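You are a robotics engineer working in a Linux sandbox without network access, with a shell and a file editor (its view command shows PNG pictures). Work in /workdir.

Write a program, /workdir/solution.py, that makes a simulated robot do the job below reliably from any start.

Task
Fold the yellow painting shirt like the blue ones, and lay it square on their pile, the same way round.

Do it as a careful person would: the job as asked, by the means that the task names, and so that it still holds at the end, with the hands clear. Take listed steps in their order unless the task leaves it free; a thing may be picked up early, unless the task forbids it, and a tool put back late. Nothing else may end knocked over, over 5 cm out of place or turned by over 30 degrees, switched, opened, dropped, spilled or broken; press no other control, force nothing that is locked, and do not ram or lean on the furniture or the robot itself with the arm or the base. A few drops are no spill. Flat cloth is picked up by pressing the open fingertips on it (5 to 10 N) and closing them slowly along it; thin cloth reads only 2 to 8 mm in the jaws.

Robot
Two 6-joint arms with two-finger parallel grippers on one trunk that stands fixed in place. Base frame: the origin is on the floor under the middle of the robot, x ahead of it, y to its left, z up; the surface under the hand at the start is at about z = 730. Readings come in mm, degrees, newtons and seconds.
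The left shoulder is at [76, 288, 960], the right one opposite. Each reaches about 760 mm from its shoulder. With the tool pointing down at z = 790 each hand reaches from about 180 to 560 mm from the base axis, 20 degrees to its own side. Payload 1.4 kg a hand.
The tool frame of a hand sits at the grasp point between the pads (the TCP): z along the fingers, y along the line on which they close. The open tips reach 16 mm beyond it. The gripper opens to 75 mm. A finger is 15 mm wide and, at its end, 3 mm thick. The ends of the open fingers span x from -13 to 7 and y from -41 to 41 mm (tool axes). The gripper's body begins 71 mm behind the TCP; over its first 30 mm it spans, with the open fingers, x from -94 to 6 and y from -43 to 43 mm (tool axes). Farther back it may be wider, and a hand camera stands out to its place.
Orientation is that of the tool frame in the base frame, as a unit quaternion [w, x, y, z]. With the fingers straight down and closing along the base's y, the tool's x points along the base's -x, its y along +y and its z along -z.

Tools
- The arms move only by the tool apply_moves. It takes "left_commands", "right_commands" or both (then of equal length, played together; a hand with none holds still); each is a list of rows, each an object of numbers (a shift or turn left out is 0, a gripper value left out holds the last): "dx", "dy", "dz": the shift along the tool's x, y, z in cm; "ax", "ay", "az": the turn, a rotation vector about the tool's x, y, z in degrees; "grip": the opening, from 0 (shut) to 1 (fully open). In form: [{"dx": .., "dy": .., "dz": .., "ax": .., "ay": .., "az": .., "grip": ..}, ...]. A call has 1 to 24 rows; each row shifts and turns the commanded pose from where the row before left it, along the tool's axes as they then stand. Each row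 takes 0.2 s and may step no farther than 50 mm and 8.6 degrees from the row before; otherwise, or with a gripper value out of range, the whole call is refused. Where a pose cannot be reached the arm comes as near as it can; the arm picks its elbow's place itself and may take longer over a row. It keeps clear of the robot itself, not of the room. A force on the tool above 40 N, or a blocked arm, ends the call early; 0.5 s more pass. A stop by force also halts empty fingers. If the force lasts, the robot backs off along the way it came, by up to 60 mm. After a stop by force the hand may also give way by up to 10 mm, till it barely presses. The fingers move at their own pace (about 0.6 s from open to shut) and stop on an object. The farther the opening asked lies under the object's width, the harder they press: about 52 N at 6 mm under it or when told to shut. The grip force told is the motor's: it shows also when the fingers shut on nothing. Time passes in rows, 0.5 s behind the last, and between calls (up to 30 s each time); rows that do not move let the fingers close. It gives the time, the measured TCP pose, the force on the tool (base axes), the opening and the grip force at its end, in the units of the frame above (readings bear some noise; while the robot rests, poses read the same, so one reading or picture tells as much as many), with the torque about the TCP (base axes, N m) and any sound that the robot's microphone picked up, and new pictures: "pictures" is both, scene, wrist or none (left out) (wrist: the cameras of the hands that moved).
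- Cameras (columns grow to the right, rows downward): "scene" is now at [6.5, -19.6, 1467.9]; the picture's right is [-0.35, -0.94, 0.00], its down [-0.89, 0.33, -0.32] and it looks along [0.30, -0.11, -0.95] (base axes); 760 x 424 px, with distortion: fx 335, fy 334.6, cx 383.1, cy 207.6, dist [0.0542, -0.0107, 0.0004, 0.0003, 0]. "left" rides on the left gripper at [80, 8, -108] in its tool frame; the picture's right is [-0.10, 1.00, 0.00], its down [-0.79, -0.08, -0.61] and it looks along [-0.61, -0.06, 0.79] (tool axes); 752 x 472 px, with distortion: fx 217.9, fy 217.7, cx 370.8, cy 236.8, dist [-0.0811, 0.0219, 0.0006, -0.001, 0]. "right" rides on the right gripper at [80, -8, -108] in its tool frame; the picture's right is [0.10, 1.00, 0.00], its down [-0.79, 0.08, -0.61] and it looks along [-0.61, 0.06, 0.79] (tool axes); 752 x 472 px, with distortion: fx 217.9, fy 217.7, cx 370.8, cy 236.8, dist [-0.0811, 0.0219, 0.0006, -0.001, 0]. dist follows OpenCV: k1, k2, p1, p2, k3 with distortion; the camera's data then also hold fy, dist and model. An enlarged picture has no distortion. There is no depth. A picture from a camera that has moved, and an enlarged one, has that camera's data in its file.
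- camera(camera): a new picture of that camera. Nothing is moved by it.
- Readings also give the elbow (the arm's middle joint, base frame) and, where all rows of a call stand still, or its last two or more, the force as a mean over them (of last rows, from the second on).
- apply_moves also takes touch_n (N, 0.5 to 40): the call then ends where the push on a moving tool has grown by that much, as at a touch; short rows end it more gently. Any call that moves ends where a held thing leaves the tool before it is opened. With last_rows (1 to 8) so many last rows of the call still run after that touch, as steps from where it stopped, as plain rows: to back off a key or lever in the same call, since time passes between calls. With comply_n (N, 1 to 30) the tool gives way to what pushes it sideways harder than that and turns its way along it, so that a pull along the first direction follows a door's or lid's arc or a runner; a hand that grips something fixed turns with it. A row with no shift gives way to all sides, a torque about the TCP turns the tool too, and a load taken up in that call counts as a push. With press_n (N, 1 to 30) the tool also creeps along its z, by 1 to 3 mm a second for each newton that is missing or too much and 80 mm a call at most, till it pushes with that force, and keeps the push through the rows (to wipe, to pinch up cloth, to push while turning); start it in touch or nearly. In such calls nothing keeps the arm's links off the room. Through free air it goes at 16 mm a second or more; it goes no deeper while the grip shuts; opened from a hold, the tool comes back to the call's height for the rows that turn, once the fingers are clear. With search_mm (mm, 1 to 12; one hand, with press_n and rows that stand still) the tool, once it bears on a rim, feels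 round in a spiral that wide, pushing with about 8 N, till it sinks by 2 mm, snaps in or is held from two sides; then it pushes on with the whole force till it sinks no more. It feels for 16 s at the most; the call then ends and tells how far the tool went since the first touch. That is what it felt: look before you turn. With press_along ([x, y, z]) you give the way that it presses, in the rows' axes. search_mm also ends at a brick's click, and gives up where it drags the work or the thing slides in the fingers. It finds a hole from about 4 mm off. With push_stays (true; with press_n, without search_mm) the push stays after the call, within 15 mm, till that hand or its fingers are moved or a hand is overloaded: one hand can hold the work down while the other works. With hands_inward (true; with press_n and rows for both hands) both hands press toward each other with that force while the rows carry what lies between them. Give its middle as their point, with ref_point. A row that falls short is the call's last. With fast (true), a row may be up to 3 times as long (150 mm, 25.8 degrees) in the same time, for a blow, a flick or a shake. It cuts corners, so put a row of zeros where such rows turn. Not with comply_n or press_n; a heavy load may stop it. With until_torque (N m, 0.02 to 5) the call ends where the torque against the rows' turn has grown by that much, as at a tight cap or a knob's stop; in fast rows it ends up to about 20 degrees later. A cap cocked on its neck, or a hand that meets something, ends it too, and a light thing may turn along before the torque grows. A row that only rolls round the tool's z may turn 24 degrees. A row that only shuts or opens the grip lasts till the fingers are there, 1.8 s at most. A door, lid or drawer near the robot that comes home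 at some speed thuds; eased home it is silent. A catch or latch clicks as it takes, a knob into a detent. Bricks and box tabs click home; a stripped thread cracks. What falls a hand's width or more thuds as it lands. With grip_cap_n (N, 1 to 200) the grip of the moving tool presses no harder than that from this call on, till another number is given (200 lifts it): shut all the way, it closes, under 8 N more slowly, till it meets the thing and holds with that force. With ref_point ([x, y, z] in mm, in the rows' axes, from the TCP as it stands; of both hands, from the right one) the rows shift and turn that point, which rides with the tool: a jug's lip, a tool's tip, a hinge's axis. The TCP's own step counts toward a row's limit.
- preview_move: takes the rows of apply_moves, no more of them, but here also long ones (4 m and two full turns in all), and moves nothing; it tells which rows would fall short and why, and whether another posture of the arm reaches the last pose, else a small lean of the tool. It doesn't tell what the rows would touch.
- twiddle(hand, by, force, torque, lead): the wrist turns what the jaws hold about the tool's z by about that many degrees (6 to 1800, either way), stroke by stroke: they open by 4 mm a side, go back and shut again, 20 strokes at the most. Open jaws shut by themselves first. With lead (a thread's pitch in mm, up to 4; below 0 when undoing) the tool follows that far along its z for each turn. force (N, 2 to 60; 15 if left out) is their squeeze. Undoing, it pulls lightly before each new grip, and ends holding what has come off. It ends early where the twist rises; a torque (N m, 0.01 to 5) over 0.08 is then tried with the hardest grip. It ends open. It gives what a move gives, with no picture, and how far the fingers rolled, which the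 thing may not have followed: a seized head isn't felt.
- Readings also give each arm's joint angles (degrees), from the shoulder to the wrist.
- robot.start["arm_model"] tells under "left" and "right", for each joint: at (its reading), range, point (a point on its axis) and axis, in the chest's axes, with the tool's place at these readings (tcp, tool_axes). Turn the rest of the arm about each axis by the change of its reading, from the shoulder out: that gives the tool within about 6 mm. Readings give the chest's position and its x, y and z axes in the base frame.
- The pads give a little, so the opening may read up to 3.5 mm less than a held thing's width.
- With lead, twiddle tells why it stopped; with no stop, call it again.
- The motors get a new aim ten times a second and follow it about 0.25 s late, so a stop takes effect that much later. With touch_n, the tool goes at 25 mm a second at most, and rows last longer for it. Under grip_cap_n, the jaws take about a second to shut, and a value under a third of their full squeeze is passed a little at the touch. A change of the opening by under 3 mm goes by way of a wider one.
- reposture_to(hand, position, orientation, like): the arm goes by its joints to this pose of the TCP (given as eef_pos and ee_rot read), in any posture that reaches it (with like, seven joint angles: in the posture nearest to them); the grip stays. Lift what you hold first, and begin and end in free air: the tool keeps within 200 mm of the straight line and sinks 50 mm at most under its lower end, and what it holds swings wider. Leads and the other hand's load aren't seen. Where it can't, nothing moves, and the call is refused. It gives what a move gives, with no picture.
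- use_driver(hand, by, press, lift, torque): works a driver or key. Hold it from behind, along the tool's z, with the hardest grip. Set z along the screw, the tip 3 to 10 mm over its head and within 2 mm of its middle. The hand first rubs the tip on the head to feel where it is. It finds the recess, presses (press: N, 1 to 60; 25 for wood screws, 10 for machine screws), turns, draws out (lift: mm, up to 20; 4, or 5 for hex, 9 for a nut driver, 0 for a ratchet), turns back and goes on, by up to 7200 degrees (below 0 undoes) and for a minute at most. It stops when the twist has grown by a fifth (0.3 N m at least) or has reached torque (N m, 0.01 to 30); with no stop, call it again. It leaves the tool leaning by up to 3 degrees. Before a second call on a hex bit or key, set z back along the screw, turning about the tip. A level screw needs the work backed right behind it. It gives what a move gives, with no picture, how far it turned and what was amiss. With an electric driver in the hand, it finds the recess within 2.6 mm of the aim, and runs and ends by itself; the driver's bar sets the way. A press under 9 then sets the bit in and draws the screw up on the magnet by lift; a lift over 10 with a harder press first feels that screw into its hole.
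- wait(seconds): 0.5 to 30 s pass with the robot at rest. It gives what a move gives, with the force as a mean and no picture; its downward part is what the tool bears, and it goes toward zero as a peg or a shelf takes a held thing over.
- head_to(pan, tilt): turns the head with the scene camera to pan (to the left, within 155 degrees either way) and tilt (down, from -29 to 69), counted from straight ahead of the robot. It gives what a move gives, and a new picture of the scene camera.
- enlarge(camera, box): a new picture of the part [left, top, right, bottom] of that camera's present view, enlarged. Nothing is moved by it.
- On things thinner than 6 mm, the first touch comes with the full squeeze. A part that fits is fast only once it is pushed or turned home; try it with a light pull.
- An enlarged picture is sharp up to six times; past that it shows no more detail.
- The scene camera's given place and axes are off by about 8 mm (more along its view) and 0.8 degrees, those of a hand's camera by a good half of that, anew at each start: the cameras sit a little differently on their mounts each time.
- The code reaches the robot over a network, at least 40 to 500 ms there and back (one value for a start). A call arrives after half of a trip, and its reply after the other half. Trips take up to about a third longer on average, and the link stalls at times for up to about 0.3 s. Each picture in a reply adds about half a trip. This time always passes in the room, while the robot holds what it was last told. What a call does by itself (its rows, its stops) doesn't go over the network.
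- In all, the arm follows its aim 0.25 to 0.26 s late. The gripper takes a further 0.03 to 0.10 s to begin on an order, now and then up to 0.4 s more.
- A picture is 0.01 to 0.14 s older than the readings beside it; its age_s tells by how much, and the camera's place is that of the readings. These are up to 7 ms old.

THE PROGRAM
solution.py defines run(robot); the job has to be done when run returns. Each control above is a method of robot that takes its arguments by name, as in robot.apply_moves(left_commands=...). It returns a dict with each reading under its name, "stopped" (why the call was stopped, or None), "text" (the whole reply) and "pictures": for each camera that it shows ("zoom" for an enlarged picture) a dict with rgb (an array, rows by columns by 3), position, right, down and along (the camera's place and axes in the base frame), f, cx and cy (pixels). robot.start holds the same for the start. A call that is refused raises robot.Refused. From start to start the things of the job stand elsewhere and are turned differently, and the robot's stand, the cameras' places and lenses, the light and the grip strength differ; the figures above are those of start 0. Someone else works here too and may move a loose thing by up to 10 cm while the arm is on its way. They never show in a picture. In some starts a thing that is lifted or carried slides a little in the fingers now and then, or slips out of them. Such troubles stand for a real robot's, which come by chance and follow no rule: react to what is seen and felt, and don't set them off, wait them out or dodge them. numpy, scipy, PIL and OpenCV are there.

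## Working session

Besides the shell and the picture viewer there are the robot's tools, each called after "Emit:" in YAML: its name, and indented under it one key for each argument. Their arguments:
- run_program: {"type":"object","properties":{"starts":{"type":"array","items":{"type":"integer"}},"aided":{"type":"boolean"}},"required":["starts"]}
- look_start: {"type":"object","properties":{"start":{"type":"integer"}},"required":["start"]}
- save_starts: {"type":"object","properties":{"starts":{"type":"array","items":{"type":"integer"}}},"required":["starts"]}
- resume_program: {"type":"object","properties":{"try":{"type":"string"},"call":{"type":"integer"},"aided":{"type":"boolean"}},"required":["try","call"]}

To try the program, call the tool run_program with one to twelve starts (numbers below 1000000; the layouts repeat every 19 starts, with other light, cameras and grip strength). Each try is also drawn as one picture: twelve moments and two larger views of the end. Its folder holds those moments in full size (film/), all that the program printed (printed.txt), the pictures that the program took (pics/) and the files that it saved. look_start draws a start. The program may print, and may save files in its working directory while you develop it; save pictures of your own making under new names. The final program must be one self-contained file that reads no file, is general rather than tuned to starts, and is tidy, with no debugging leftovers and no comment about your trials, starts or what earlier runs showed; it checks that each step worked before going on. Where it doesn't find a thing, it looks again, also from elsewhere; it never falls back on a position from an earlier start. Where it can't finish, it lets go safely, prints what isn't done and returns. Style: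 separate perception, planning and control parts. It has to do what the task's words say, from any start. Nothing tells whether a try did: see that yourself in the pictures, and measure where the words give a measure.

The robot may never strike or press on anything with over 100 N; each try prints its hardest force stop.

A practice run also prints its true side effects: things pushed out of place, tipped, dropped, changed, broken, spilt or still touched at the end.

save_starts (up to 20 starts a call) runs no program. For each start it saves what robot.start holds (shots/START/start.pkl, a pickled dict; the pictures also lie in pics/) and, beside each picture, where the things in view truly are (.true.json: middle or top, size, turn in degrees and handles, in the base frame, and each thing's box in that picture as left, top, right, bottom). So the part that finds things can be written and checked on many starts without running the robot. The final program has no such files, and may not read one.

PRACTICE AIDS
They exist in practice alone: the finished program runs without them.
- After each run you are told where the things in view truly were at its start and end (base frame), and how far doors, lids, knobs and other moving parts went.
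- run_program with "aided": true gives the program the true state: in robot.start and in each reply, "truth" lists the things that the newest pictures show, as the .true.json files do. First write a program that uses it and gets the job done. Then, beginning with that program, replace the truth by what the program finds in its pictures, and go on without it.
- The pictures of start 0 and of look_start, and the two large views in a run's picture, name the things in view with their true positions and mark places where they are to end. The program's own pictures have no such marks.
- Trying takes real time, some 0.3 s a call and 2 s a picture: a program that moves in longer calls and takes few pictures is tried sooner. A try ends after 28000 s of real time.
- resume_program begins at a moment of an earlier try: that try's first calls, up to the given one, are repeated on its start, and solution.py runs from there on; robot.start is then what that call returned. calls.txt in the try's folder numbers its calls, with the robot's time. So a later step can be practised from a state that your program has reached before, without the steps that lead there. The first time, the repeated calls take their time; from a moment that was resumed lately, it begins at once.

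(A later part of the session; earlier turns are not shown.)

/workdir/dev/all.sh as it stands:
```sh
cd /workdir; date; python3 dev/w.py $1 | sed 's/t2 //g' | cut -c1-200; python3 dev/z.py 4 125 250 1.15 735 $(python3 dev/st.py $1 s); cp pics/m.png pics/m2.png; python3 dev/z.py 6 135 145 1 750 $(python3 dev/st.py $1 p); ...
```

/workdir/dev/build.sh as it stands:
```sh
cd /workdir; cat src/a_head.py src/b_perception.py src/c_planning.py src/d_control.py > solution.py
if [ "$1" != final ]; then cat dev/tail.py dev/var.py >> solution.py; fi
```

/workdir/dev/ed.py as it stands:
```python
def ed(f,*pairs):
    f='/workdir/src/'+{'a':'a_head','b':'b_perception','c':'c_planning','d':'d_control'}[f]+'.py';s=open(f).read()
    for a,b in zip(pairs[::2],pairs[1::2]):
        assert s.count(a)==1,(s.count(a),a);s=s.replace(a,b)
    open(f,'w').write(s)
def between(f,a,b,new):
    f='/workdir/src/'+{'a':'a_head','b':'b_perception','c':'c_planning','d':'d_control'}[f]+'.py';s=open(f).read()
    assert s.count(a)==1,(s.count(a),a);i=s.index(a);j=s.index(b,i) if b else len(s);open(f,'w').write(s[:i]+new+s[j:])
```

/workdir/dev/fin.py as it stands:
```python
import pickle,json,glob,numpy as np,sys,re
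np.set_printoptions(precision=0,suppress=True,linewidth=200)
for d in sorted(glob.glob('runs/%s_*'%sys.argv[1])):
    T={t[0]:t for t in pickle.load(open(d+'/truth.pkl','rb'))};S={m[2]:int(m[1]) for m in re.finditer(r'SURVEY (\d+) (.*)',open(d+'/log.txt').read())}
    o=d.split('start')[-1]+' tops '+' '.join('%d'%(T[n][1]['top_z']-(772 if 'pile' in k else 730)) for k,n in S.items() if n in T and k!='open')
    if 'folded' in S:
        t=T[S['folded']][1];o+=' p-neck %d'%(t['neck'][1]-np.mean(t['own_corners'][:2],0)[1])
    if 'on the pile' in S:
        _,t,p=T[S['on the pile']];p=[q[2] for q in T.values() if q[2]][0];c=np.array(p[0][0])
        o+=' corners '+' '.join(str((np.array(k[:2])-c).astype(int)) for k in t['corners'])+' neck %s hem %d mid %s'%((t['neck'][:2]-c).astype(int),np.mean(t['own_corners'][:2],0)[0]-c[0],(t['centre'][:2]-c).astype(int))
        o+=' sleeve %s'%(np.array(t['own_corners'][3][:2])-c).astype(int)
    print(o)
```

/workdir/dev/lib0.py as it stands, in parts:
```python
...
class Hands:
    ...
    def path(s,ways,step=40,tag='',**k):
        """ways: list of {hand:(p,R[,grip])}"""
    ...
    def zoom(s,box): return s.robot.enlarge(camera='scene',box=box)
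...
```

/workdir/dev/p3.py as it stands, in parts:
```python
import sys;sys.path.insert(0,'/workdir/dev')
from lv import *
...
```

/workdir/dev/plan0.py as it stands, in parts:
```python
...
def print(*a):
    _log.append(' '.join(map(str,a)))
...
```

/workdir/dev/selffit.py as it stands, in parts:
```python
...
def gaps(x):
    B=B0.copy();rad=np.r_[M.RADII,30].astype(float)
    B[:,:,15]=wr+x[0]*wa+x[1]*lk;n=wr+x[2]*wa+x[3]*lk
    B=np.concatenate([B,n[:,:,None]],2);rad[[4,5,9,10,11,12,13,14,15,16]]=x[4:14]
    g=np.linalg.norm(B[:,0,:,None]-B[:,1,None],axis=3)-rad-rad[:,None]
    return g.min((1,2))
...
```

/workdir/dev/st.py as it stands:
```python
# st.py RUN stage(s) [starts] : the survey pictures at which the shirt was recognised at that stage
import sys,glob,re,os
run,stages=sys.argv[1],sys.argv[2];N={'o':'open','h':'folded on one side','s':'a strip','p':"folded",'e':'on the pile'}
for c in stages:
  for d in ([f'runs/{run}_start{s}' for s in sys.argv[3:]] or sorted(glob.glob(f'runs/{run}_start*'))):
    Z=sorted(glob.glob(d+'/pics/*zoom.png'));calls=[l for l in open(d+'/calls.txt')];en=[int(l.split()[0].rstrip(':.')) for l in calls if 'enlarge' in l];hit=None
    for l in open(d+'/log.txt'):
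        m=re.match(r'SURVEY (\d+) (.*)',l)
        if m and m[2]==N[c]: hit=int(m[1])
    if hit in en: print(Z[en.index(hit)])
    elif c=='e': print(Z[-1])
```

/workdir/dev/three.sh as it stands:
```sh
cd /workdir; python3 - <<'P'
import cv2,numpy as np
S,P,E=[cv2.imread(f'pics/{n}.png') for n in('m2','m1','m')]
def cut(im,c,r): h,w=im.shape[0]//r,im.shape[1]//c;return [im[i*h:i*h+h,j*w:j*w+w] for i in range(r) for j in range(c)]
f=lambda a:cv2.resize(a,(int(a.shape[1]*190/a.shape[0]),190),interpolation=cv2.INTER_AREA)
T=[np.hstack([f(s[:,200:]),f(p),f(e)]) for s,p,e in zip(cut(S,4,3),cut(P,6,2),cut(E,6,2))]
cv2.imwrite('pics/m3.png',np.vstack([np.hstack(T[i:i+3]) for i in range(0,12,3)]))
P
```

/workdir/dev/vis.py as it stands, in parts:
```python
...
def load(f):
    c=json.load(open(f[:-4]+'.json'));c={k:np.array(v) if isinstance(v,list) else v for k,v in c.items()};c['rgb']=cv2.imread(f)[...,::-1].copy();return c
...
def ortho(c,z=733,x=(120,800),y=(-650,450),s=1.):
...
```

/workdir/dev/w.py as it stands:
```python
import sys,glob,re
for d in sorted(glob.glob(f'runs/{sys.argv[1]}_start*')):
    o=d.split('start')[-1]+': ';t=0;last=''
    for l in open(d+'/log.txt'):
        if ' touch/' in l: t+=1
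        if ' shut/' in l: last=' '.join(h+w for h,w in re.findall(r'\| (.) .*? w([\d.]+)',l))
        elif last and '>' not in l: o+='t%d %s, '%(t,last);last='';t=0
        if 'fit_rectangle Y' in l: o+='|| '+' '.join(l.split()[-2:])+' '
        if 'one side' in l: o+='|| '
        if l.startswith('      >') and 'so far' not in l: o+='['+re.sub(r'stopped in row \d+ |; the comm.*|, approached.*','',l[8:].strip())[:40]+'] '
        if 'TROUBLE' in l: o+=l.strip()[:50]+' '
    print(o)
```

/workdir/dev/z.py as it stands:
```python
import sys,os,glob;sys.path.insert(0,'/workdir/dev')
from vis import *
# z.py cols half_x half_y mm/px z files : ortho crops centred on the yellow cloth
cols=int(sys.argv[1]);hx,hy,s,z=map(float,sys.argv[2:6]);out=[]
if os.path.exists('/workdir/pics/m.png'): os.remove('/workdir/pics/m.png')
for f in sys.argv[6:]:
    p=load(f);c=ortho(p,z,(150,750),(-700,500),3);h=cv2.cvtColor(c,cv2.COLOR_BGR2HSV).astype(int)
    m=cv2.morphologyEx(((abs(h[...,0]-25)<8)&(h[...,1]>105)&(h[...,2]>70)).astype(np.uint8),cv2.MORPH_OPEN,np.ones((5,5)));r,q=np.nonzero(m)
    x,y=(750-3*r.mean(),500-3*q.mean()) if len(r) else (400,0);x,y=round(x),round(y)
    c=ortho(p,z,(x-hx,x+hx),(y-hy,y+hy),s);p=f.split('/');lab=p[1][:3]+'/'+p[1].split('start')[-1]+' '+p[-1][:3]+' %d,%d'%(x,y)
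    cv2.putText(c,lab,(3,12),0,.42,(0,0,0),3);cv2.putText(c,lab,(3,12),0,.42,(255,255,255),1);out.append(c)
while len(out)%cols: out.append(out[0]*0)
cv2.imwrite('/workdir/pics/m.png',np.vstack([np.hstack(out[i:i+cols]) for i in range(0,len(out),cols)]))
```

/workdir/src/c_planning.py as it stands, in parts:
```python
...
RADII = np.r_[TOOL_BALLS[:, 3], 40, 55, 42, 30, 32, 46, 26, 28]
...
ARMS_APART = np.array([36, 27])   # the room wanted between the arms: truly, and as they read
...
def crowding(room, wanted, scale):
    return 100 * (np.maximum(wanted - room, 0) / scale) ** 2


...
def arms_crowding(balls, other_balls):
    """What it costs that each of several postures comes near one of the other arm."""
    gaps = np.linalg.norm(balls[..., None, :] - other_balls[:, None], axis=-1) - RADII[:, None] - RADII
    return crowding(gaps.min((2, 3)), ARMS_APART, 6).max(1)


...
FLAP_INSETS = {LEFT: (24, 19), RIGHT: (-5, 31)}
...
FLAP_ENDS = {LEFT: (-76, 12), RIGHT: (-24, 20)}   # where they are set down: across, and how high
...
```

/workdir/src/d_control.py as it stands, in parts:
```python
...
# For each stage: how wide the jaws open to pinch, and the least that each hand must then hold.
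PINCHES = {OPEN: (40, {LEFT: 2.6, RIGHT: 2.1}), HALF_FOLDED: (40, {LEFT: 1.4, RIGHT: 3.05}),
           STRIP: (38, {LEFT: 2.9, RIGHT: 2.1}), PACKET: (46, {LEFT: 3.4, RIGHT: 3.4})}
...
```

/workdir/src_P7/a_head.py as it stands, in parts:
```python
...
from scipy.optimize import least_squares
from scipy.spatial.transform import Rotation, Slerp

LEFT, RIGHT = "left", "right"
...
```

Emit:
run_program:
  starts: [496,497,499,501,502,503,504,505,506,508,511,512]
  aided: true

```text
start 496: the program ran to its end; ended at 219 s after 95 calls; force stops 0; side effects: none; picture: runs/038_start496/film.png
truly, at the start (base frame, mm): yellow painting shirt middle [470.0, -23.0, 732.0], its own corners (two of the hem, then the upper outer ends) [[263.0, 173.0, 732.0], [218.0, -156.0, 732.0], [549.0, -289.0, 733.0], [618.0, 211.0, 733.0]], the middle of its top edge [671.0, -51.0, 732.0], 100% lying open; folded painting shirt middle [358.0, -483.0, 761.0], turned -89.0 degrees; folded painting shirt middle [356.0, -480.0, 740.0], turned -91.0 degrees
truly, at the end (base frame, mm): yellow painting shirt middle [344.0, -479.0, 784.0], its own corners (two of the hem, then the upper outer ends) [[413.0, -480.0, 780.0], [411.0, -507.0, 783.0], [398.0, -429.0, 796.0], [356.0, -500.0, 780.0]], the middle of its top edge [465.0, -488.0, 773.0], 28% lying open; folded painting shirt middle [357.0, -483.0, 761.0], turned -89.0 degrees; folded painting shirt middle [356.0, -480.0, 740.0], turned -91.0 degrees
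truly, parts that move: door lever turns from 0 (shut) to 40 (open) degrees: -0 at the start, -0 to -0 on the way, -0 at the end
Done: the shirt lies folded on the pile.

start 497: the program ran to its end; ended at 207 s after 89 calls; force stops 0; side effects: none; picture: runs/038_start497/film.png
truly, at the start (base frame, mm): yellow painting shirt middle [490.0, 10.0, 732.0], its own corners (two of the hem, then the upper outer ends) [[261.0, 180.0, 732.0], [256.0, -153.0, 732.0], [601.0, -244.0, 733.0], [608.0, 260.0, 733.0]], the middle of its top edge [693.0, 7.0, 732.0], 100% lying open; folded painting shirt middle [358.0, -483.0, 761.0], turned -89.0 degrees; folded painting shirt middle [356.0, -480.0, 740.0], turned -91.0 degrees
truly, at the end (base frame, mm): yellow painting shirt middle [343.0, -477.0, 784.0], its own corners (two of the hem, then the upper outer ends) [[415.0, -443.0, 786.0], [416.0, -487.0, 779.0], [400.0, -429.0, 795.0], [328.0, -476.0, 777.0]], the middle of its top edge [470.0, -472.0, 773.0], 29% lying open; door lever middle [39.0, 501.0, 1021.0], turned to -0.0 degrees (shut 0.0, open 40.0); folded painting shirt middle [357.0, -483.0, 761.0], turned -89.0 degrees; folded painting shirt middle [356.0, -480.0, 740.0], turned -91.0 degrees
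truly, parts that move: door lever turns from 0 (shut) to 40 (open) degrees: -0 at the start, -0 to -0 on the way, -0 at the end
Done: the shirt lies folded on the pile.

start 499: the program ran to its end; ended at 251 s after 95 calls; force stops 0; side effects: none; picture: runs/038_start499/film.png
truly, at the start (base frame, mm): yellow painting shirt middle [488.0, 107.0, 732.0], its own corners (two of the hem, then the upper outer ends) [[242.0, 251.0, 732.0], [274.0, -80.0, 732.0], [626.0, -133.0, 733.0], [578.0, 369.0, 733.0]], the middle of its top edge [690.0, 127.0, 732.0], 100% lying open; folded painting shirt middle [408.0, -383.0, 761.0], turned -89.0 degrees; folded painting shirt middle [406.0, -380.0, 740.0], turned -91.0 degrees
truly, at the end (base frame, mm): yellow painting shirt middle [393.0, -378.0, 785.0], its own corners (two of the hem, then the upper outer ends) [[481.0, -332.0, 783.0], [481.0, -372.0, 785.0], [431.0, -318.0, 796.0], [389.0, -364.0, 776.0]], the middle of its top edge [500.0, -353.0, 773.0], 26% lying open; folded painting shirt middle [407.0, -383.0, 761.0], turned -89.0 degrees; folded painting shirt middle [406.0, -380.0, 740.0], turned -91.0 degrees
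truly, parts that move: door lever turns from 0 (shut) to 40 (open) degrees: -0 at the start, -0 to -0 on the way, -0 at the end
Done: the shirt lies folded on the pile.

start 501: the program ran to its end; ended at 201 s after 88 calls; force stops 0; side effects: none; picture: runs/038_start501/film.png
truly, at the start (base frame, mm): yellow painting shirt middle [420.0, 84.0, 732.0], its own corners (two of the hem, then the upper outer ends) [[179.0, 237.0, 732.0], [199.0, -96.0, 732.0], [549.0, -161.0, 733.0], [520.0, 343.0, 733.0]], the middle of its top edge [623.0, 96.0, 732.0], 100% lying open; folded painting shirt middle [358.0, -383.0, 761.0], turned -89.0 degrees; folded painting shirt middle [356.0, -380.0, 740.0], turned -91.0 degrees
truly, at the end (base frame, mm): yellow painting shirt middle [342.0, -388.0, 786.0], its own corners (two of the hem, then the upper outer ends) [[431.0, -373.0, 786.0], [413.0, -408.0, 781.0], [391.0, -333.0, 793.0], [307.0, -382.0, 787.0]], the middle of its top edge [453.0, -363.0, 791.0], 25% lying open; folded painting shirt middle [358.0, -383.0, 761.0], turned -89.0 degrees; folded painting shirt middle [356.0, -380.0, 740.0], turned -91.0 degrees
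truly, parts that move: door lever turns from 0 (shut) to 40 (open) degrees: -0 at the start, -0 to -0 on the way, -0 at the end
Done: the shirt lies folded on the pile.

start 502: the program ran to its end; ended at 226 s after 95 calls; force stops 0; side effects: none; picture: runs/038_start502/film.png
truly, at the start (base frame, mm): yellow painting shirt middle [461.0, 57.0, 732.0], its own corners (two of the hem, then the upper outer ends) [[225.0, 217.0, 732.0], [235.0, -116.0, 732.0], [583.0, -192.0, 733.0], [568.0, 313.0, 733.0]], the middle of its top edge [664.0, 63.0, 732.0], 100% lying open; folded painting shirt middle [358.0, -383.0, 761.0], turned -89.0 degrees; folded painting shirt middle [356.0, -380.0, 740.0], turned -91.0 degrees
truly, at the end (base frame, mm): yellow painting shirt middle [345.0, -380.0, 784.0], its own corners (two of the hem, then the upper outer ends) [[422.0, -351.0, 782.0], [417.0, -404.0, 781.0], [400.0, -331.0, 788.0], [365.0, -403.0, 780.0]], the middle of its top edge [459.0, -373.0, 773.0], 27% lying open; folded painting shirt middle [358.0, -383.0, 761.0], turned -89.0 degrees; folded painting shirt middle [356.0, -380.0, 740.0], turned -91.0 degrees
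truly, parts that move: door lever turns from 0 (shut) to 40 (open) degrees: -0 at the start, -0 to -0 on the way, -0 at the end
Done: the shirt lies folded on the pile.

start 503: the program ran to its end; ended at 227 s after 94 calls; force stops 0; side effects: none; picture: runs/038_start503/film.png
truly, at the start (base frame, mm): yellow painting shirt middle [418.0, 93.0, 732.0], its own corners (two of the hem, then the upper outer ends) [[198.0, 274.0, 732.0], [177.0, -58.0, 732.0], [517.0, -166.0, 733.0], [548.0, 338.0, 733.0]], the middle of its top edge [621.0, 81.0, 732.0], 100% lying open; folded painting shirt middle [308.0, -383.0, 761.0], turned -89.0 degrees; folded painting shirt middle [306.0, -380.0, 740.0], turned -91.0 degrees
truly, at the end (base frame, mm): yellow painting shirt middle [293.0, -370.0, 785.0], its own corners (two of the hem, then the upper outer ends) [[373.0, -352.0, 782.0], [376.0, -387.0, 784.0], [340.0, -321.0, 791.0], [266.0, -356.0, 779.0]], the middle of its top edge [405.0, -355.0, 773.0], 27% lying open; folded painting shirt middle [308.0, -383.0, 761.0], turned -89.0 degrees; folded painting shirt middle [306.0, -380.0, 740.0], turned -91.0 degrees
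truly, parts that move: door lever turns from 0 (shut) to 40 (open) degrees: -0 at the start, -0 to -0 on the way, -0 at the end
Done: the shirt lies folded on the pile.

start 504: the program ran to its end; ended at 208 s after 95 calls; force stops 0; side effects: none; picture: runs/038_start504/film.png
truly, at the start (base frame, mm): yellow painting shirt middle [447.0, 97.0, 732.0], its own corners (two of the hem, then the upper outer ends) [[247.0, 300.0, 732.0], [191.0, -29.0, 732.0], [518.0, -171.0, 733.0], [602.0, 327.0, 733.0]], the middle of its top edge [647.0, 63.0, 732.0], 100% lying open; folded painting shirt middle [358.0, -333.0, 761.0], turned -89.0 degrees; folded painting shirt middle [356.0, -330.0, 740.0], turned -91.0 degrees
truly, at the end (base frame, mm): yellow painting shirt middle [338.0, -325.0, 785.0], its own corners (two of the hem, then the upper outer ends) [[403.0, -310.0, 782.0], [405.0, -345.0, 785.0], [399.0, -274.0, 783.0], [309.0, -277.0, 780.0]], the middle of its top edge [468.0, -313.0, 773.0], 29% lying open; folded painting shirt middle [357.0, -334.0, 761.0], turned -89.0 degrees; folded painting shirt middle [356.0, -330.0, 740.0], turned -91.0 degrees
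truly, parts that move: door lever turns from 0 (shut) to 40 (open) degrees: -0 at the start, -0 to -0 on the way, -0 at the end
Not done: the shirt is on the pile, but a part sticks out by 17 mm

start 505: the program ran to its end; ended at 215 s after 100 calls; force stops 0; side effects: none; picture: runs/038_start505/film.png
truly, at the start (base frame, mm): yellow painting shirt middle [443.0, 35.0, 732.0], its own corners (two of the hem, then the upper outer ends) [[226.0, 220.0, 732.0], [199.0, -112.0, 732.0], [537.0, -225.0, 733.0], [578.0, 278.0, 733.0]], the middle of its top edge [645.0, 19.0, 732.0], 100% lying open; folded painting shirt middle [358.0, -383.0, 761.0], turned -89.0 degrees; folded painting shirt middle [356.0, -380.0, 740.0], turned -91.0 degrees
truly, at the end (base frame, mm): yellow painting shirt middle [345.0, -383.0, 784.0], its own corners (two of the hem, then the upper outer ends) [[419.0, -363.0, 780.0], [421.0, -406.0, 778.0], [397.0, -337.0, 791.0], [353.0, -389.0, 776.0]], the middle of its top edge [466.0, -385.0, 773.0], 30% lying open; folded painting shirt middle [358.0, -383.0, 761.0], turned -89.0 degrees; folded painting shirt middle [356.0, -380.0, 740.0], turned -91.0 degrees
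truly, parts that move: door lever turns from 0 (shut) to 40 (open) degrees: -0 at the start, -0 to -0 on the way, -0 at the end
Done: the shirt lies folded on the pile.

start 506: the program ran to its end; ended at 208 s after 95 calls; force stops 0; side effects: none; picture: runs/038_start506/film.png
truly, at the start (base frame, mm): yellow painting shirt middle [443.0, -54.0, 732.0], its own corners (two of the hem, then the upper outer ends) [[187.0, 71.0, 732.0], [243.0, -257.0, 732.0], [599.0, -283.0, 733.0], [513.0, 214.0, 733.0]], the middle of its top edge [643.0, -20.0, 732.0], 100% lying open; folded painting shirt middle [358.0, -483.0, 761.0], turned -89.0 degrees; folded painting shirt middle [356.0, -480.0, 740.0], turned -91.0 degrees
truly, at the end (base frame, mm): yellow painting shirt middle [346.0, -479.0, 784.0], its own corners (two of the hem, then the upper outer ends) [[419.0, -465.0, 784.0], [418.0, -502.0, 785.0], [397.0, -430.0, 791.0], [370.0, -484.0, 776.0]], the middle of its top edge [469.0, -491.0, 773.0], 28% lying open; door lever middle [39.0, 501.0, 1021.0], turned to -0.0 degrees (shut 0.0, open 40.0); folded painting shirt middle [358.0, -483.0, 761.0], turned -89.0 degrees; folded painting shirt middle [356.0, -480.0, 740.0], turned -91.0 degrees
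truly, parts that move: door lever turns from 0 (shut) to 40 (open) degrees: -0 at the start, -0 to -0 on the way, -0 at the end
Done: the shirt lies folded on the pile.

start 508: the program ran to its end; ended at 220 s after 101 calls; force stops 0; side effects: none; picture: runs/038_start508/film.png
truly, at the start (base frame, mm): yellow painting shirt middle [470.0, 62.0, 732.0], its own corners (two of the hem, then the upper outer ends) [[217.0, 193.0, 732.0], [265.0, -136.0, 732.0], [620.0, -171.0, 733.0], [547.0, 328.0, 733.0]], the middle of its top edge [671.0, 91.0, 732.0], 100% lying open; folded painting shirt middle [358.0, -383.0, 761.0], turned -89.0 degrees; folded painting shirt middle [356.0, -380.0, 740.0], turned -91.0 degrees
truly, at the end (base frame, mm): yellow painting shirt middle [338.0, -378.0, 787.0], its own corners (two of the hem, then the upper outer ends) [[421.0, -326.0, 785.0], [417.0, -355.0, 779.0], [394.0, -321.0, 797.0], [290.0, -357.0, 783.0]], the middle of its top edge [454.0, -382.0, 773.0], 26% lying open; folded painting shirt middle [346.0, -397.0, 761.0], turned -95.0 degrees; folded painting shirt middle [354.0, -383.0, 740.0], turned -92.0 degrees
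truly, parts that move: door lever turns from 0 (shut) to 40 (open) degrees: -0 at the start, -0 to -0 on the way, -0 at the end
Done: the shirt lies folded on the pile.

start 511: the program ran to its end; ended at 212 s after 89 calls; force stops 0; side effects: none; picture: runs/038_start511/film.png
truly, at the start (base frame, mm): yellow painting shirt middle [460.0, 155.0, 732.0], its own corners (two of the hem, then the upper outer ends) [[240.0, 336.0, 732.0], [219.0, 4.0, 732.0], [559.0, -104.0, 733.0], [591.0, 400.0, 733.0]], the middle of its top edge [663.0, 143.0, 732.0], 100% lying open; folded painting shirt middle [358.0, -333.0, 761.0], turned -89.0 degrees; folded painting shirt middle [356.0, -330.0, 740.0], turned -91.0 degrees
truly, at the end (base frame, mm): yellow painting shirt middle [346.0, -339.0, 784.0], its own corners (two of the hem, then the upper outer ends) [[436.0, -326.0, 782.0], [437.0, -355.0, 782.0], [389.0, -291.0, 799.0], [341.0, -332.0, 778.0]], the middle of its top edge [451.0, -327.0, 775.0], 26% lying open; folded painting shirt middle [358.0, -333.0, 761.0], turned -89.0 degrees; folded painting shirt middle [356.0, -330.0, 740.0], turned -91.0 degrees
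truly, parts that move: door lever turns from 0 (shut) to 40 (open) degrees: -0 at the start, -0 to -0 on the way, -0 at the end
Done: the shirt lies folded on the pile.

start 512: the program ran to its end; ended at 227 s after 107 calls; force stops 0; side effects: none; picture: runs/038_start512/film.png
truly, at the start (base frame, mm): yellow painting shirt middle [480.0, 33.0, 732.0], its own corners (two of the hem, then the upper outer ends) [[263.0, 219.0, 732.0], [235.0, -113.0, 732.0], [573.0, -228.0, 733.0], [616.0, 275.0, 733.0]], the middle of its top edge [682.0, 16.0, 732.0], 100% lying open; folded painting shirt middle [358.0, -433.0, 761.0], turned -89.0 degrees; folded painting shirt middle [356.0, -430.0, 740.0], turned -91.0 degrees
truly, at the end (base frame, mm): yellow painting shirt middle [342.0, -422.0, 785.0], its own corners (two of the hem, then the upper outer ends) [[424.0, -392.0, 782.0], [413.0, -442.0, 783.0], [397.0, -373.0, 795.0], [315.0, -366.0, 781.0]], the middle of its top edge [463.0, -421.0, 773.0], 26% lying open; folded painting shirt middle [357.0, -433.0, 761.0], turned -89.0 degrees; folded painting shirt middle [356.0, -430.0, 740.0], turned -91.0 degrees
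truly, parts that move: door lever turns from 0 (shut) to 40 (open) degrees: -0 at the start, -0 to -0 on the way, -0 at the end
Done: the shirt lies folded on the pile.
```

```bash
cd /workdir && sh dev/all.sh 038; python3 dev/fin.py 038 | sed 's/corners.*neck/neck/'; sh dev/three.sh; sed -n '/[0-9] folded$/,$p' runs/038_start508/log.txt | grep -v "touch/\|_STATE" | cut -c1-170
```

```text
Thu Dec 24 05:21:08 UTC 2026
496: l2.9 r3.3, || || l3.4 r3.1, || h-98.8 425x169 l2.1 r3.3, l3.9, || h87.8 225x175 l7.5 r5.0, || h-2.1 218x181 
497: l4.0 r3.4, || || l2.9 r3.1, || h-97.6 424x172 l3.8 r3.9, || h92.3 230x179 l8.1 r5.2, || h4.6 218x184 
499: l3.0 r3.5, || || l4.1 r2.8, r3.5, || h-99.5 424x163 l3.5 r3.2, || h83.1 219x171 l6.9 r4.8, || h8.0 200x182 
501: l4.3 r2.6, || || l3.0 r5.8, || h-97.5 408x166 l3.8 r3.8, || h89.7 197x169 l7.7 r4.5, || h2.2 209x171 
502: l4.0 r3.6, || || l3.2 r4.6, || h-97.8 426x170 l2.4 r4.2, l4.2, || h83.8 223x174 l6.6 r7.0, || h0.7 209x185 
503: l4.4 r3.4, || || l3.1 r3.4, || h-98.4 425x169 l2.6 r2.9, l4.7, || h82.8 218x178 l6.5 r7.8, || h5.2 207x178 
504: l4.1 r3.7, || || l3.4 r3.4, || h-100.7 426x170 l3.1 r2.0, r4.8, || h84.9 235x175 l7.8 r4.8, || h5.6 224x180 
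505: l4.3 r4.0, || || l3.6 r3.3, || h-100.1 426x175 l2.0 r2.6, l2.0, l4.6, || h76.5 223x184 l7.3 r6.3, || h-0.6 214x185 
506: l3.4 r3.4, || || l3.4 r3.1, || h-98.8 422x170 l2.1 r4.2, l3.8, || h87.7 220x180 l8.0 r4.4, || h0.8 215x186 
508: l2.0 r3.3, l3.0, || || l3.6 r3.3, || h-101.9 415x162 l1.7 r5.0, l4.3, || h88.0 211x170 l6.9 r4.3, || h3.8 208x173 
511: l4.0 r3.0, || || l3.3 r3.3, || h-97.9 423x173 l3.0 r3.0, || h86.4 215x182 l6.3 r7.6, || h0.3 208x188 
512: l4.0 r2.9, || || l3.6 r2.9, r5.0, || h-99.9 426x158 l1.8 r4.0, l2.5, l2.9, || h83.8 221x170 l7.2 r7.6, || h4.5 209x180 
496 tops 21 38 43 33 p-neck 61 neck [107  -5] hem 54 mid [-14   4] sleeve [ -2 -17]
497 tops 23 38 54 40 p-neck 65 neck [112  11] hem 57 mid [-15   6] sleeve [-30   7]
499 tops 23 35 40 36 p-neck 31 neck [92 30] hem 73 mid [-15   5] sleeve [-19  19]
501 tops 37 44 53 43 p-neck -2 neck [95 20] hem 64 mid [-16  -5] sleeve [-51   1]
502 tops 27 48 32 32 p-neck 48 neck [101  10] hem 61 mid [-13   3] sleeve [  7 -20]
503 tops 30 44 42 41 p-neck 33 neck [97 28] hem 66 mid [-15  13] sleeve [-42  27]
504 tops 21 39 43 44 p-neck 71 neck [110  20] hem 46 mid [-20   8] sleeve [-49  56]
505 tops 21 34 33 33 p-neck 48 neck [108  -2] hem 62 mid [-13   0] sleeve [-5 -6]
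506 tops 21 32 43 41 p-neck 55 neck [111  -8] hem 60 mid [-12   4] sleeve [12 -1]
508 tops 27 39 46 44 p-neck 33 neck [96  1] hem 61 mid [-20   5] sleeve [-68  26]
511 tops 24 41 39 34 p-neck 25 neck [93  6] hem 78 mid [-12  -6] sleeve [-17   1]
512 tops 25 36 56 43 p-neck 47 neck [105  12] hem 60 mid [-16  11] sleeve [-43  67]
SURVEY 77 folded
     fit_rectangle B [ 334.6 -385. ] h0.1 213x177
80 181s travel/take | l [449.  -5. 832.] F[ 0. -1.  3.] w46.2 | r [584.  -5. 831.] F[-12.  -5.   1.] w45.9
     locate_hand [-11.4   2.3  -0.8] [ 0.1  0.1 -0.3] q0.96
     locate_hand [-0.2 -0.3 -0.5] [ 0.  -0.   0.4] q0.91
     miss [ 6.4 -2.2  9.3] [1.  0.9 4.8] elbow 111.8 60.8
85 186s shut/pinch | l [453. -10. 770.] F[ 1. -0.  7.] w46.2 | r [584.  -1. 760.] F[6. 2. 5.] w45.9
86 188s shut/pinch | l [455.  -5. 770.] F[ 0. -0.  5.] w6.9 | r [581.   4. 760.] F[-0. -0.  6.] w4.3
87 189s shut/pinch | l [456.  -6. 775.] F[ 3. -2. -1.] w6.9 | r [580.   3. 766.] F[ 8.  4. -3.] w4.3
     lies_elsewhere False area 10493 [ 1.3 10.7]
89 200s carry/stack | l [ 307. -314.  856.] F[ 0. -5. -0.] w6.6 | r [ 364. -425.  848.] F[ 1.  0. -2.] w4.3
90 202s carry/stack | l [ 277. -324.  846.] F[ 1. -1.  1.] w6.6 | r [ 293. -446.  830.] F[-2.  4.  0.] w4.3
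91 203s settle/stack | l [ 273. -324.  842.] F[ 0. -3.  0.] w6.6 | r [ 292. -448.  828.] F[-5.  6.  0.] w4.3
     fit_trailing [-4 18  7] n100 (array([ 353.6, -392. ]), np.float64(0.1), 211, 170)
93 205s carry/square_up | l [ 264. -337.  834.] F[-5. 13.  3.] w6.6 | r [ 273. -461.  820.] F[-2.  4. -0.] w4.3
94 206s settle/square_up | l [ 264. -338.  833.] F[-0. -3.  2.] w6.6 | r [ 271. -463.  818.] F[-0.  2. -0.] w4.3
HELD 96
97 208s let_go/stack | l [ 256. -331.  823.] F[-0.  2. -0.] w27.4 | r [ 262. -476.  816.] F[-2.  3.  1.] w28.1
98 210s let_go/stack | l [ 261. -291.  898.] F[ 3. -8. -2.] w27.4 | r [ 262. -477.  919.] F[ 1.  1. -2.] w28.1
99 219s travel/park | l [277. 370. 978.] F[-2. -3. -2.] w27.4 | r [ 174. -538.  984.] F[ 2. -3.  1.] w28.1
     fit_rectangle Y [ 333.2 -387.3] h3.8 208x173
     recognise_shirt ('on the pile', 35592)
SURVEY 101 on the pile
```

View /workdir/pics/m3.png

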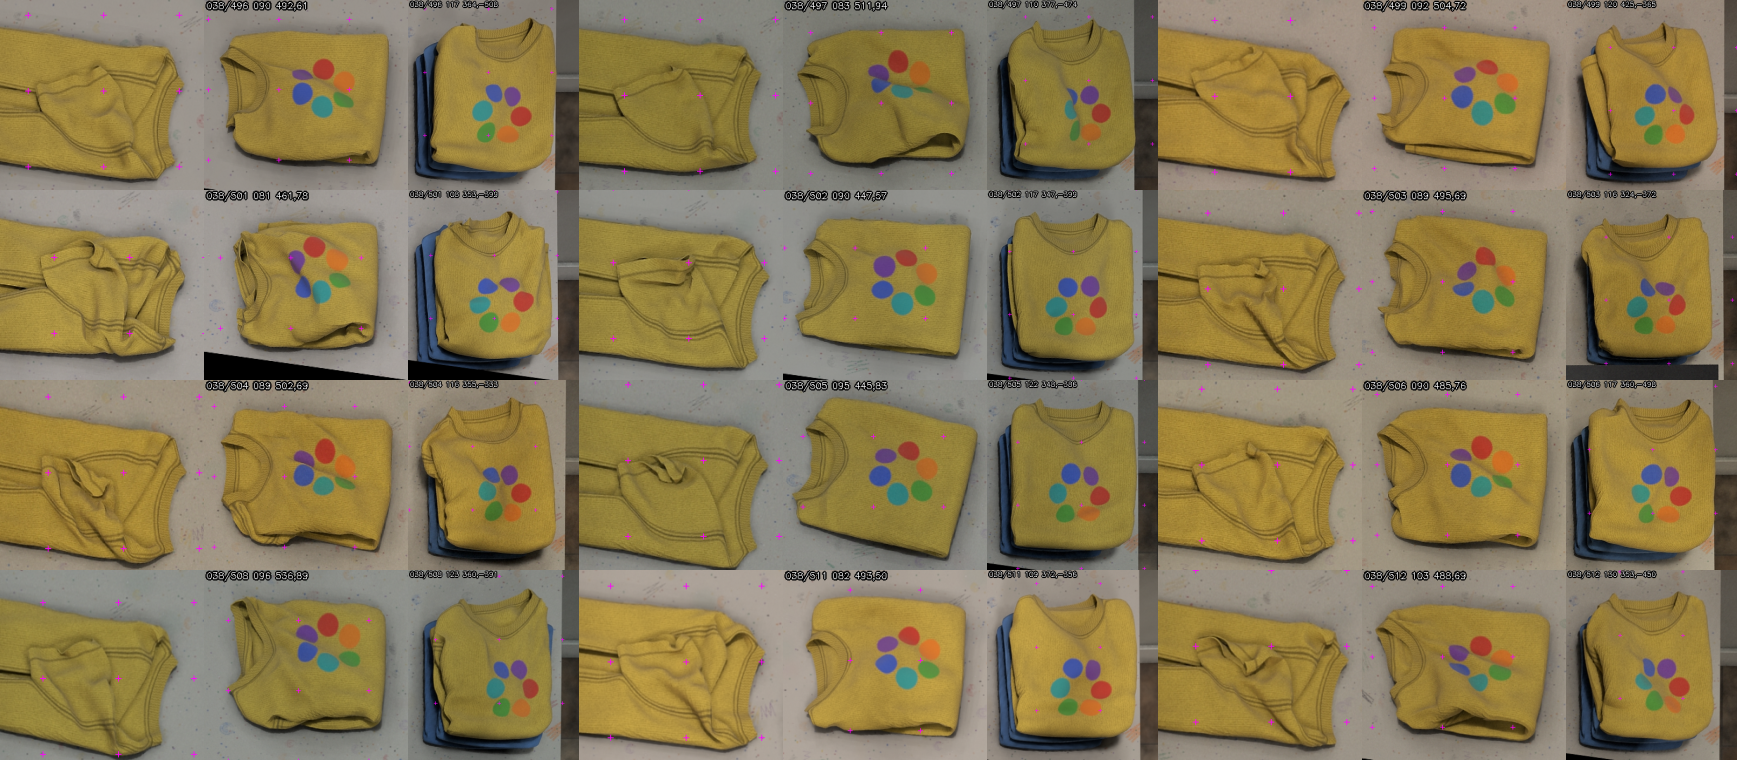

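```bash
cd /workdir && python3 - <<'E'
import glob,cv2,numpy as np,sys
sys.path.insert(0,'dev')
from vis import *
d='runs/038_start508';Z=sorted(glob.glob(d+'/pics/*zoom.png'));F=sorted(glob.glob(d+'/film/*.png'));print(F[-4:])
A=[ortho(load(p),775,(180,560),(-560,-200),1.3) for p in (Z[12],Z[14],Z[15])];h=A[0].shape[0]
A+=[cv2.resize(cv2.imread(f),None,fx=h/cv2.imread(f).shape[0],fy=h/cv2.imread(f).shape[0])[:h] for f in F[-2:-1]]
B=[ortho(load(sorted(glob.glob(f'runs/{r}/pics/*zoom.png'))[6]),735,(200,650),(-230,320),1.8) for r in('038_start501','038_start508','037_start1002','031_start1002')]
A,B=np.hstack(A),np.hstack(B);w=max(A.shape[1],B.shape[1]);p=lambda a:np.pad(a,((0,0),(0,w-a.shape[1]),(0,0)))
cv2.imwrite('pics/m.png',np.vstack([p(A),p(B)]))
E
for r in 026 027 028 029 030 032; do python3 dev/w.py $r | sed 's/t2 //g' | awk -F'\\|\\|' '{match($4,/[0-9]+x[0-9]+/); printf "%s%s  ", $1, substr($4,RSTART,RLENGTH)}'; echo; done | tr -d ,
```

```text
['runs/038_start508/film/08_138s.png', 'runs/038_start508/film/09_170s.png', 'runs/038_start508/film/10_200s.png', 'runs/038_start508/film/11_220s.png']
112: l3.8 r3.2 424x173  113: l4.0 r3.4 420x175  114: l2.9 r3.8 421x179  115: l3.5 r3.2 425x178  116: l4.1 r3.4 425x179  117: l2.8 r3.5 423x164  118: l4.1 r3.7 426x178  119: l3.0 r3.3 425x175  120: l4.1 r4.1 424x177  121: l4.2 r3.6 422x175  122: l4.3 r4.0 423x171  123: l4.5 r3.0 423x180  
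124: l4.3 r4.0 424x179  125: l4.1 r3.5 424x178  126: l3.6 r3.2 424x177  127: l3.2 r3.8 418x180  128: l4.2 r3.6 425x179  129: l3.6 r3.4 422x175  130: l4.1 r3.7 425x180  131: l4.0 r2.9 424x179  134: l3.6 r3.4 419x178  138: l3.0 r3.6 424x179  140: l4.0 r3.2 420x188  150: l4.2 r3.4 417x173  
152: l3.8 r3.6 423x176  153: l3.6 r3.2 423x175  154: l4.0 r3.4 426x169  155: l4.2 r3.4 424x174  156: l4.3 r3.4 424x176  157: l3.3 r3.3 422x169  158: l4.2 r3.0 421x176  159: l4.0 r3.5 427x171  160: l3.2 r3.6 425x176  161: l3.7 r3.3 421x169  162: l3.8 r2.9 426x180  169: l3.9 r3.1 422x175  
201: l4.1 r3.4 424x175  202: l3.7 r3.5 423x172  203: l4.2 r3.6 420x170  204: l3.8 r3.5 423x173  205: l3.7 r3.3 419x174  206: l4.0 r3.2 428x174  207: l4.0 r3.2 425x173  208: l4.1 r3.5 422x163  209: l3.4 r3.4 423x174  210: l3.6 r3.0 423x176  211: l3.8 r3.8 428x172  214: l3.1 r3.4 423x175  
301: l4.2 r3.3 422x176  302: l4.0 r3.2 426x175  303: l4.0 r3.2 423x169  307: l2.9 r3.5 426x179  308: l4.1 r2.9 428x175  309: l3.4 r3.4 419x170  310: l4.1 r3.7 425x169  311: l3.8 r3.4 427x168  312: l4.2 r3.2 424x178  313: l4.3 r3.7 427x176  314: l4.3 r3.5 426x173  319: l3.6 r3.6 425x157  
400: l4.2 r3.0 426x172  401: l4.2 r3.4 426x174  402: l4.0 r3.5 426x172  403: l4.1 r3.3 422x172  404: l3.4 r3.5 420x172  405: l4.1 r3.5 422x174  406: l4.0 r2.8 423x169  407: l4.2 r3.4 422x175  408: l3.8 r3.8 426x174  409: l4.3 r3.4 423x175  412: l4.2 r3.5 423x169  413: l4.0 r3.2 424x178  
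```

View /workdir/pics/m.png

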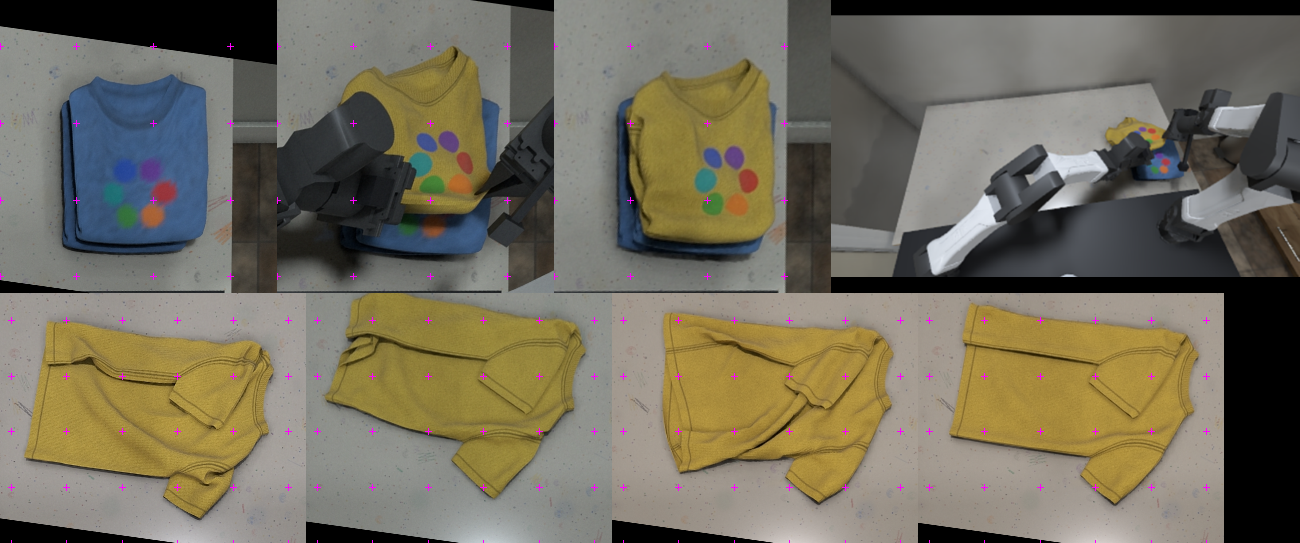

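```bash
cd /workdir && cat > /tmp/e.py <<'E'
import sys;sys.path.insert(0,'/workdir/dev')
from ed import *
ed('c','''    gaps = np.linalg.norm(balls[..., None, :] - other_balls[:, None], axis=-1) - RADII[:, None] - RADII
    return crowding(gaps.min((2, 3)), ARMS_APART, 6).max(1)
''','''    gaps = [cdist(own.reshape(-1, 3), other).reshape(len(own), -1) - np.add.outer(RADII, RADII).ravel()
            for own, other in zip(balls.swapaxes(0, 1), other_balls)]
    return crowding(np.min(gaps, 2).T, ARMS_APART, 6).max(1)
''')
ed('a','''from scipy.spatial.transform''','''from scipy.spatial.distance import cdist
from scipy.spatial.transform''')
ed('d','OPEN: (40, {LEFT: 2.6, RIGHT: 2.1})','OPEN: (40, {LEFT: 2.75, RIGHT: 2.75})')
E
python3 /tmp/e.py && time python3 /tmp/g.py | head -3; cat > dev/var.py <<'E'
_A=dict(FLAP_INSETS={LEFT:(24,19),RIGHT:(-2,30)},FLAP_ENDS={LEFT:(-76,12),RIGHT:(-26,20)})
_VARIANTS={i:_A for i in range(19)}
E
sh dev/build.sh
```

```text
102.8 70 [(-16, array([ 37., -16.])), (0, array([21., 38.]))] (43, (14, 13)) (25, (14, 13)) [array([476.,  13., 818.]), array([603.,  40., 828.])]
102.8 0 [(-16, array([ 37., -16.])), (0, array([21., 38.]))] (43, (14, 13)) (25, (14, 13)) [array([476.,  13., 748.]), array([603.,  40., 758.])]
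95 70 [(-8, array([ 37., -16.])), (0, array([24., 32.]))] (45, (14, 13)) (27, (14, 13)) [array([463.,  20., 818.]), array([591.,  31., 829.])]
real	0m2.023s
user	0m1.881s
sys	0m0.135s
```

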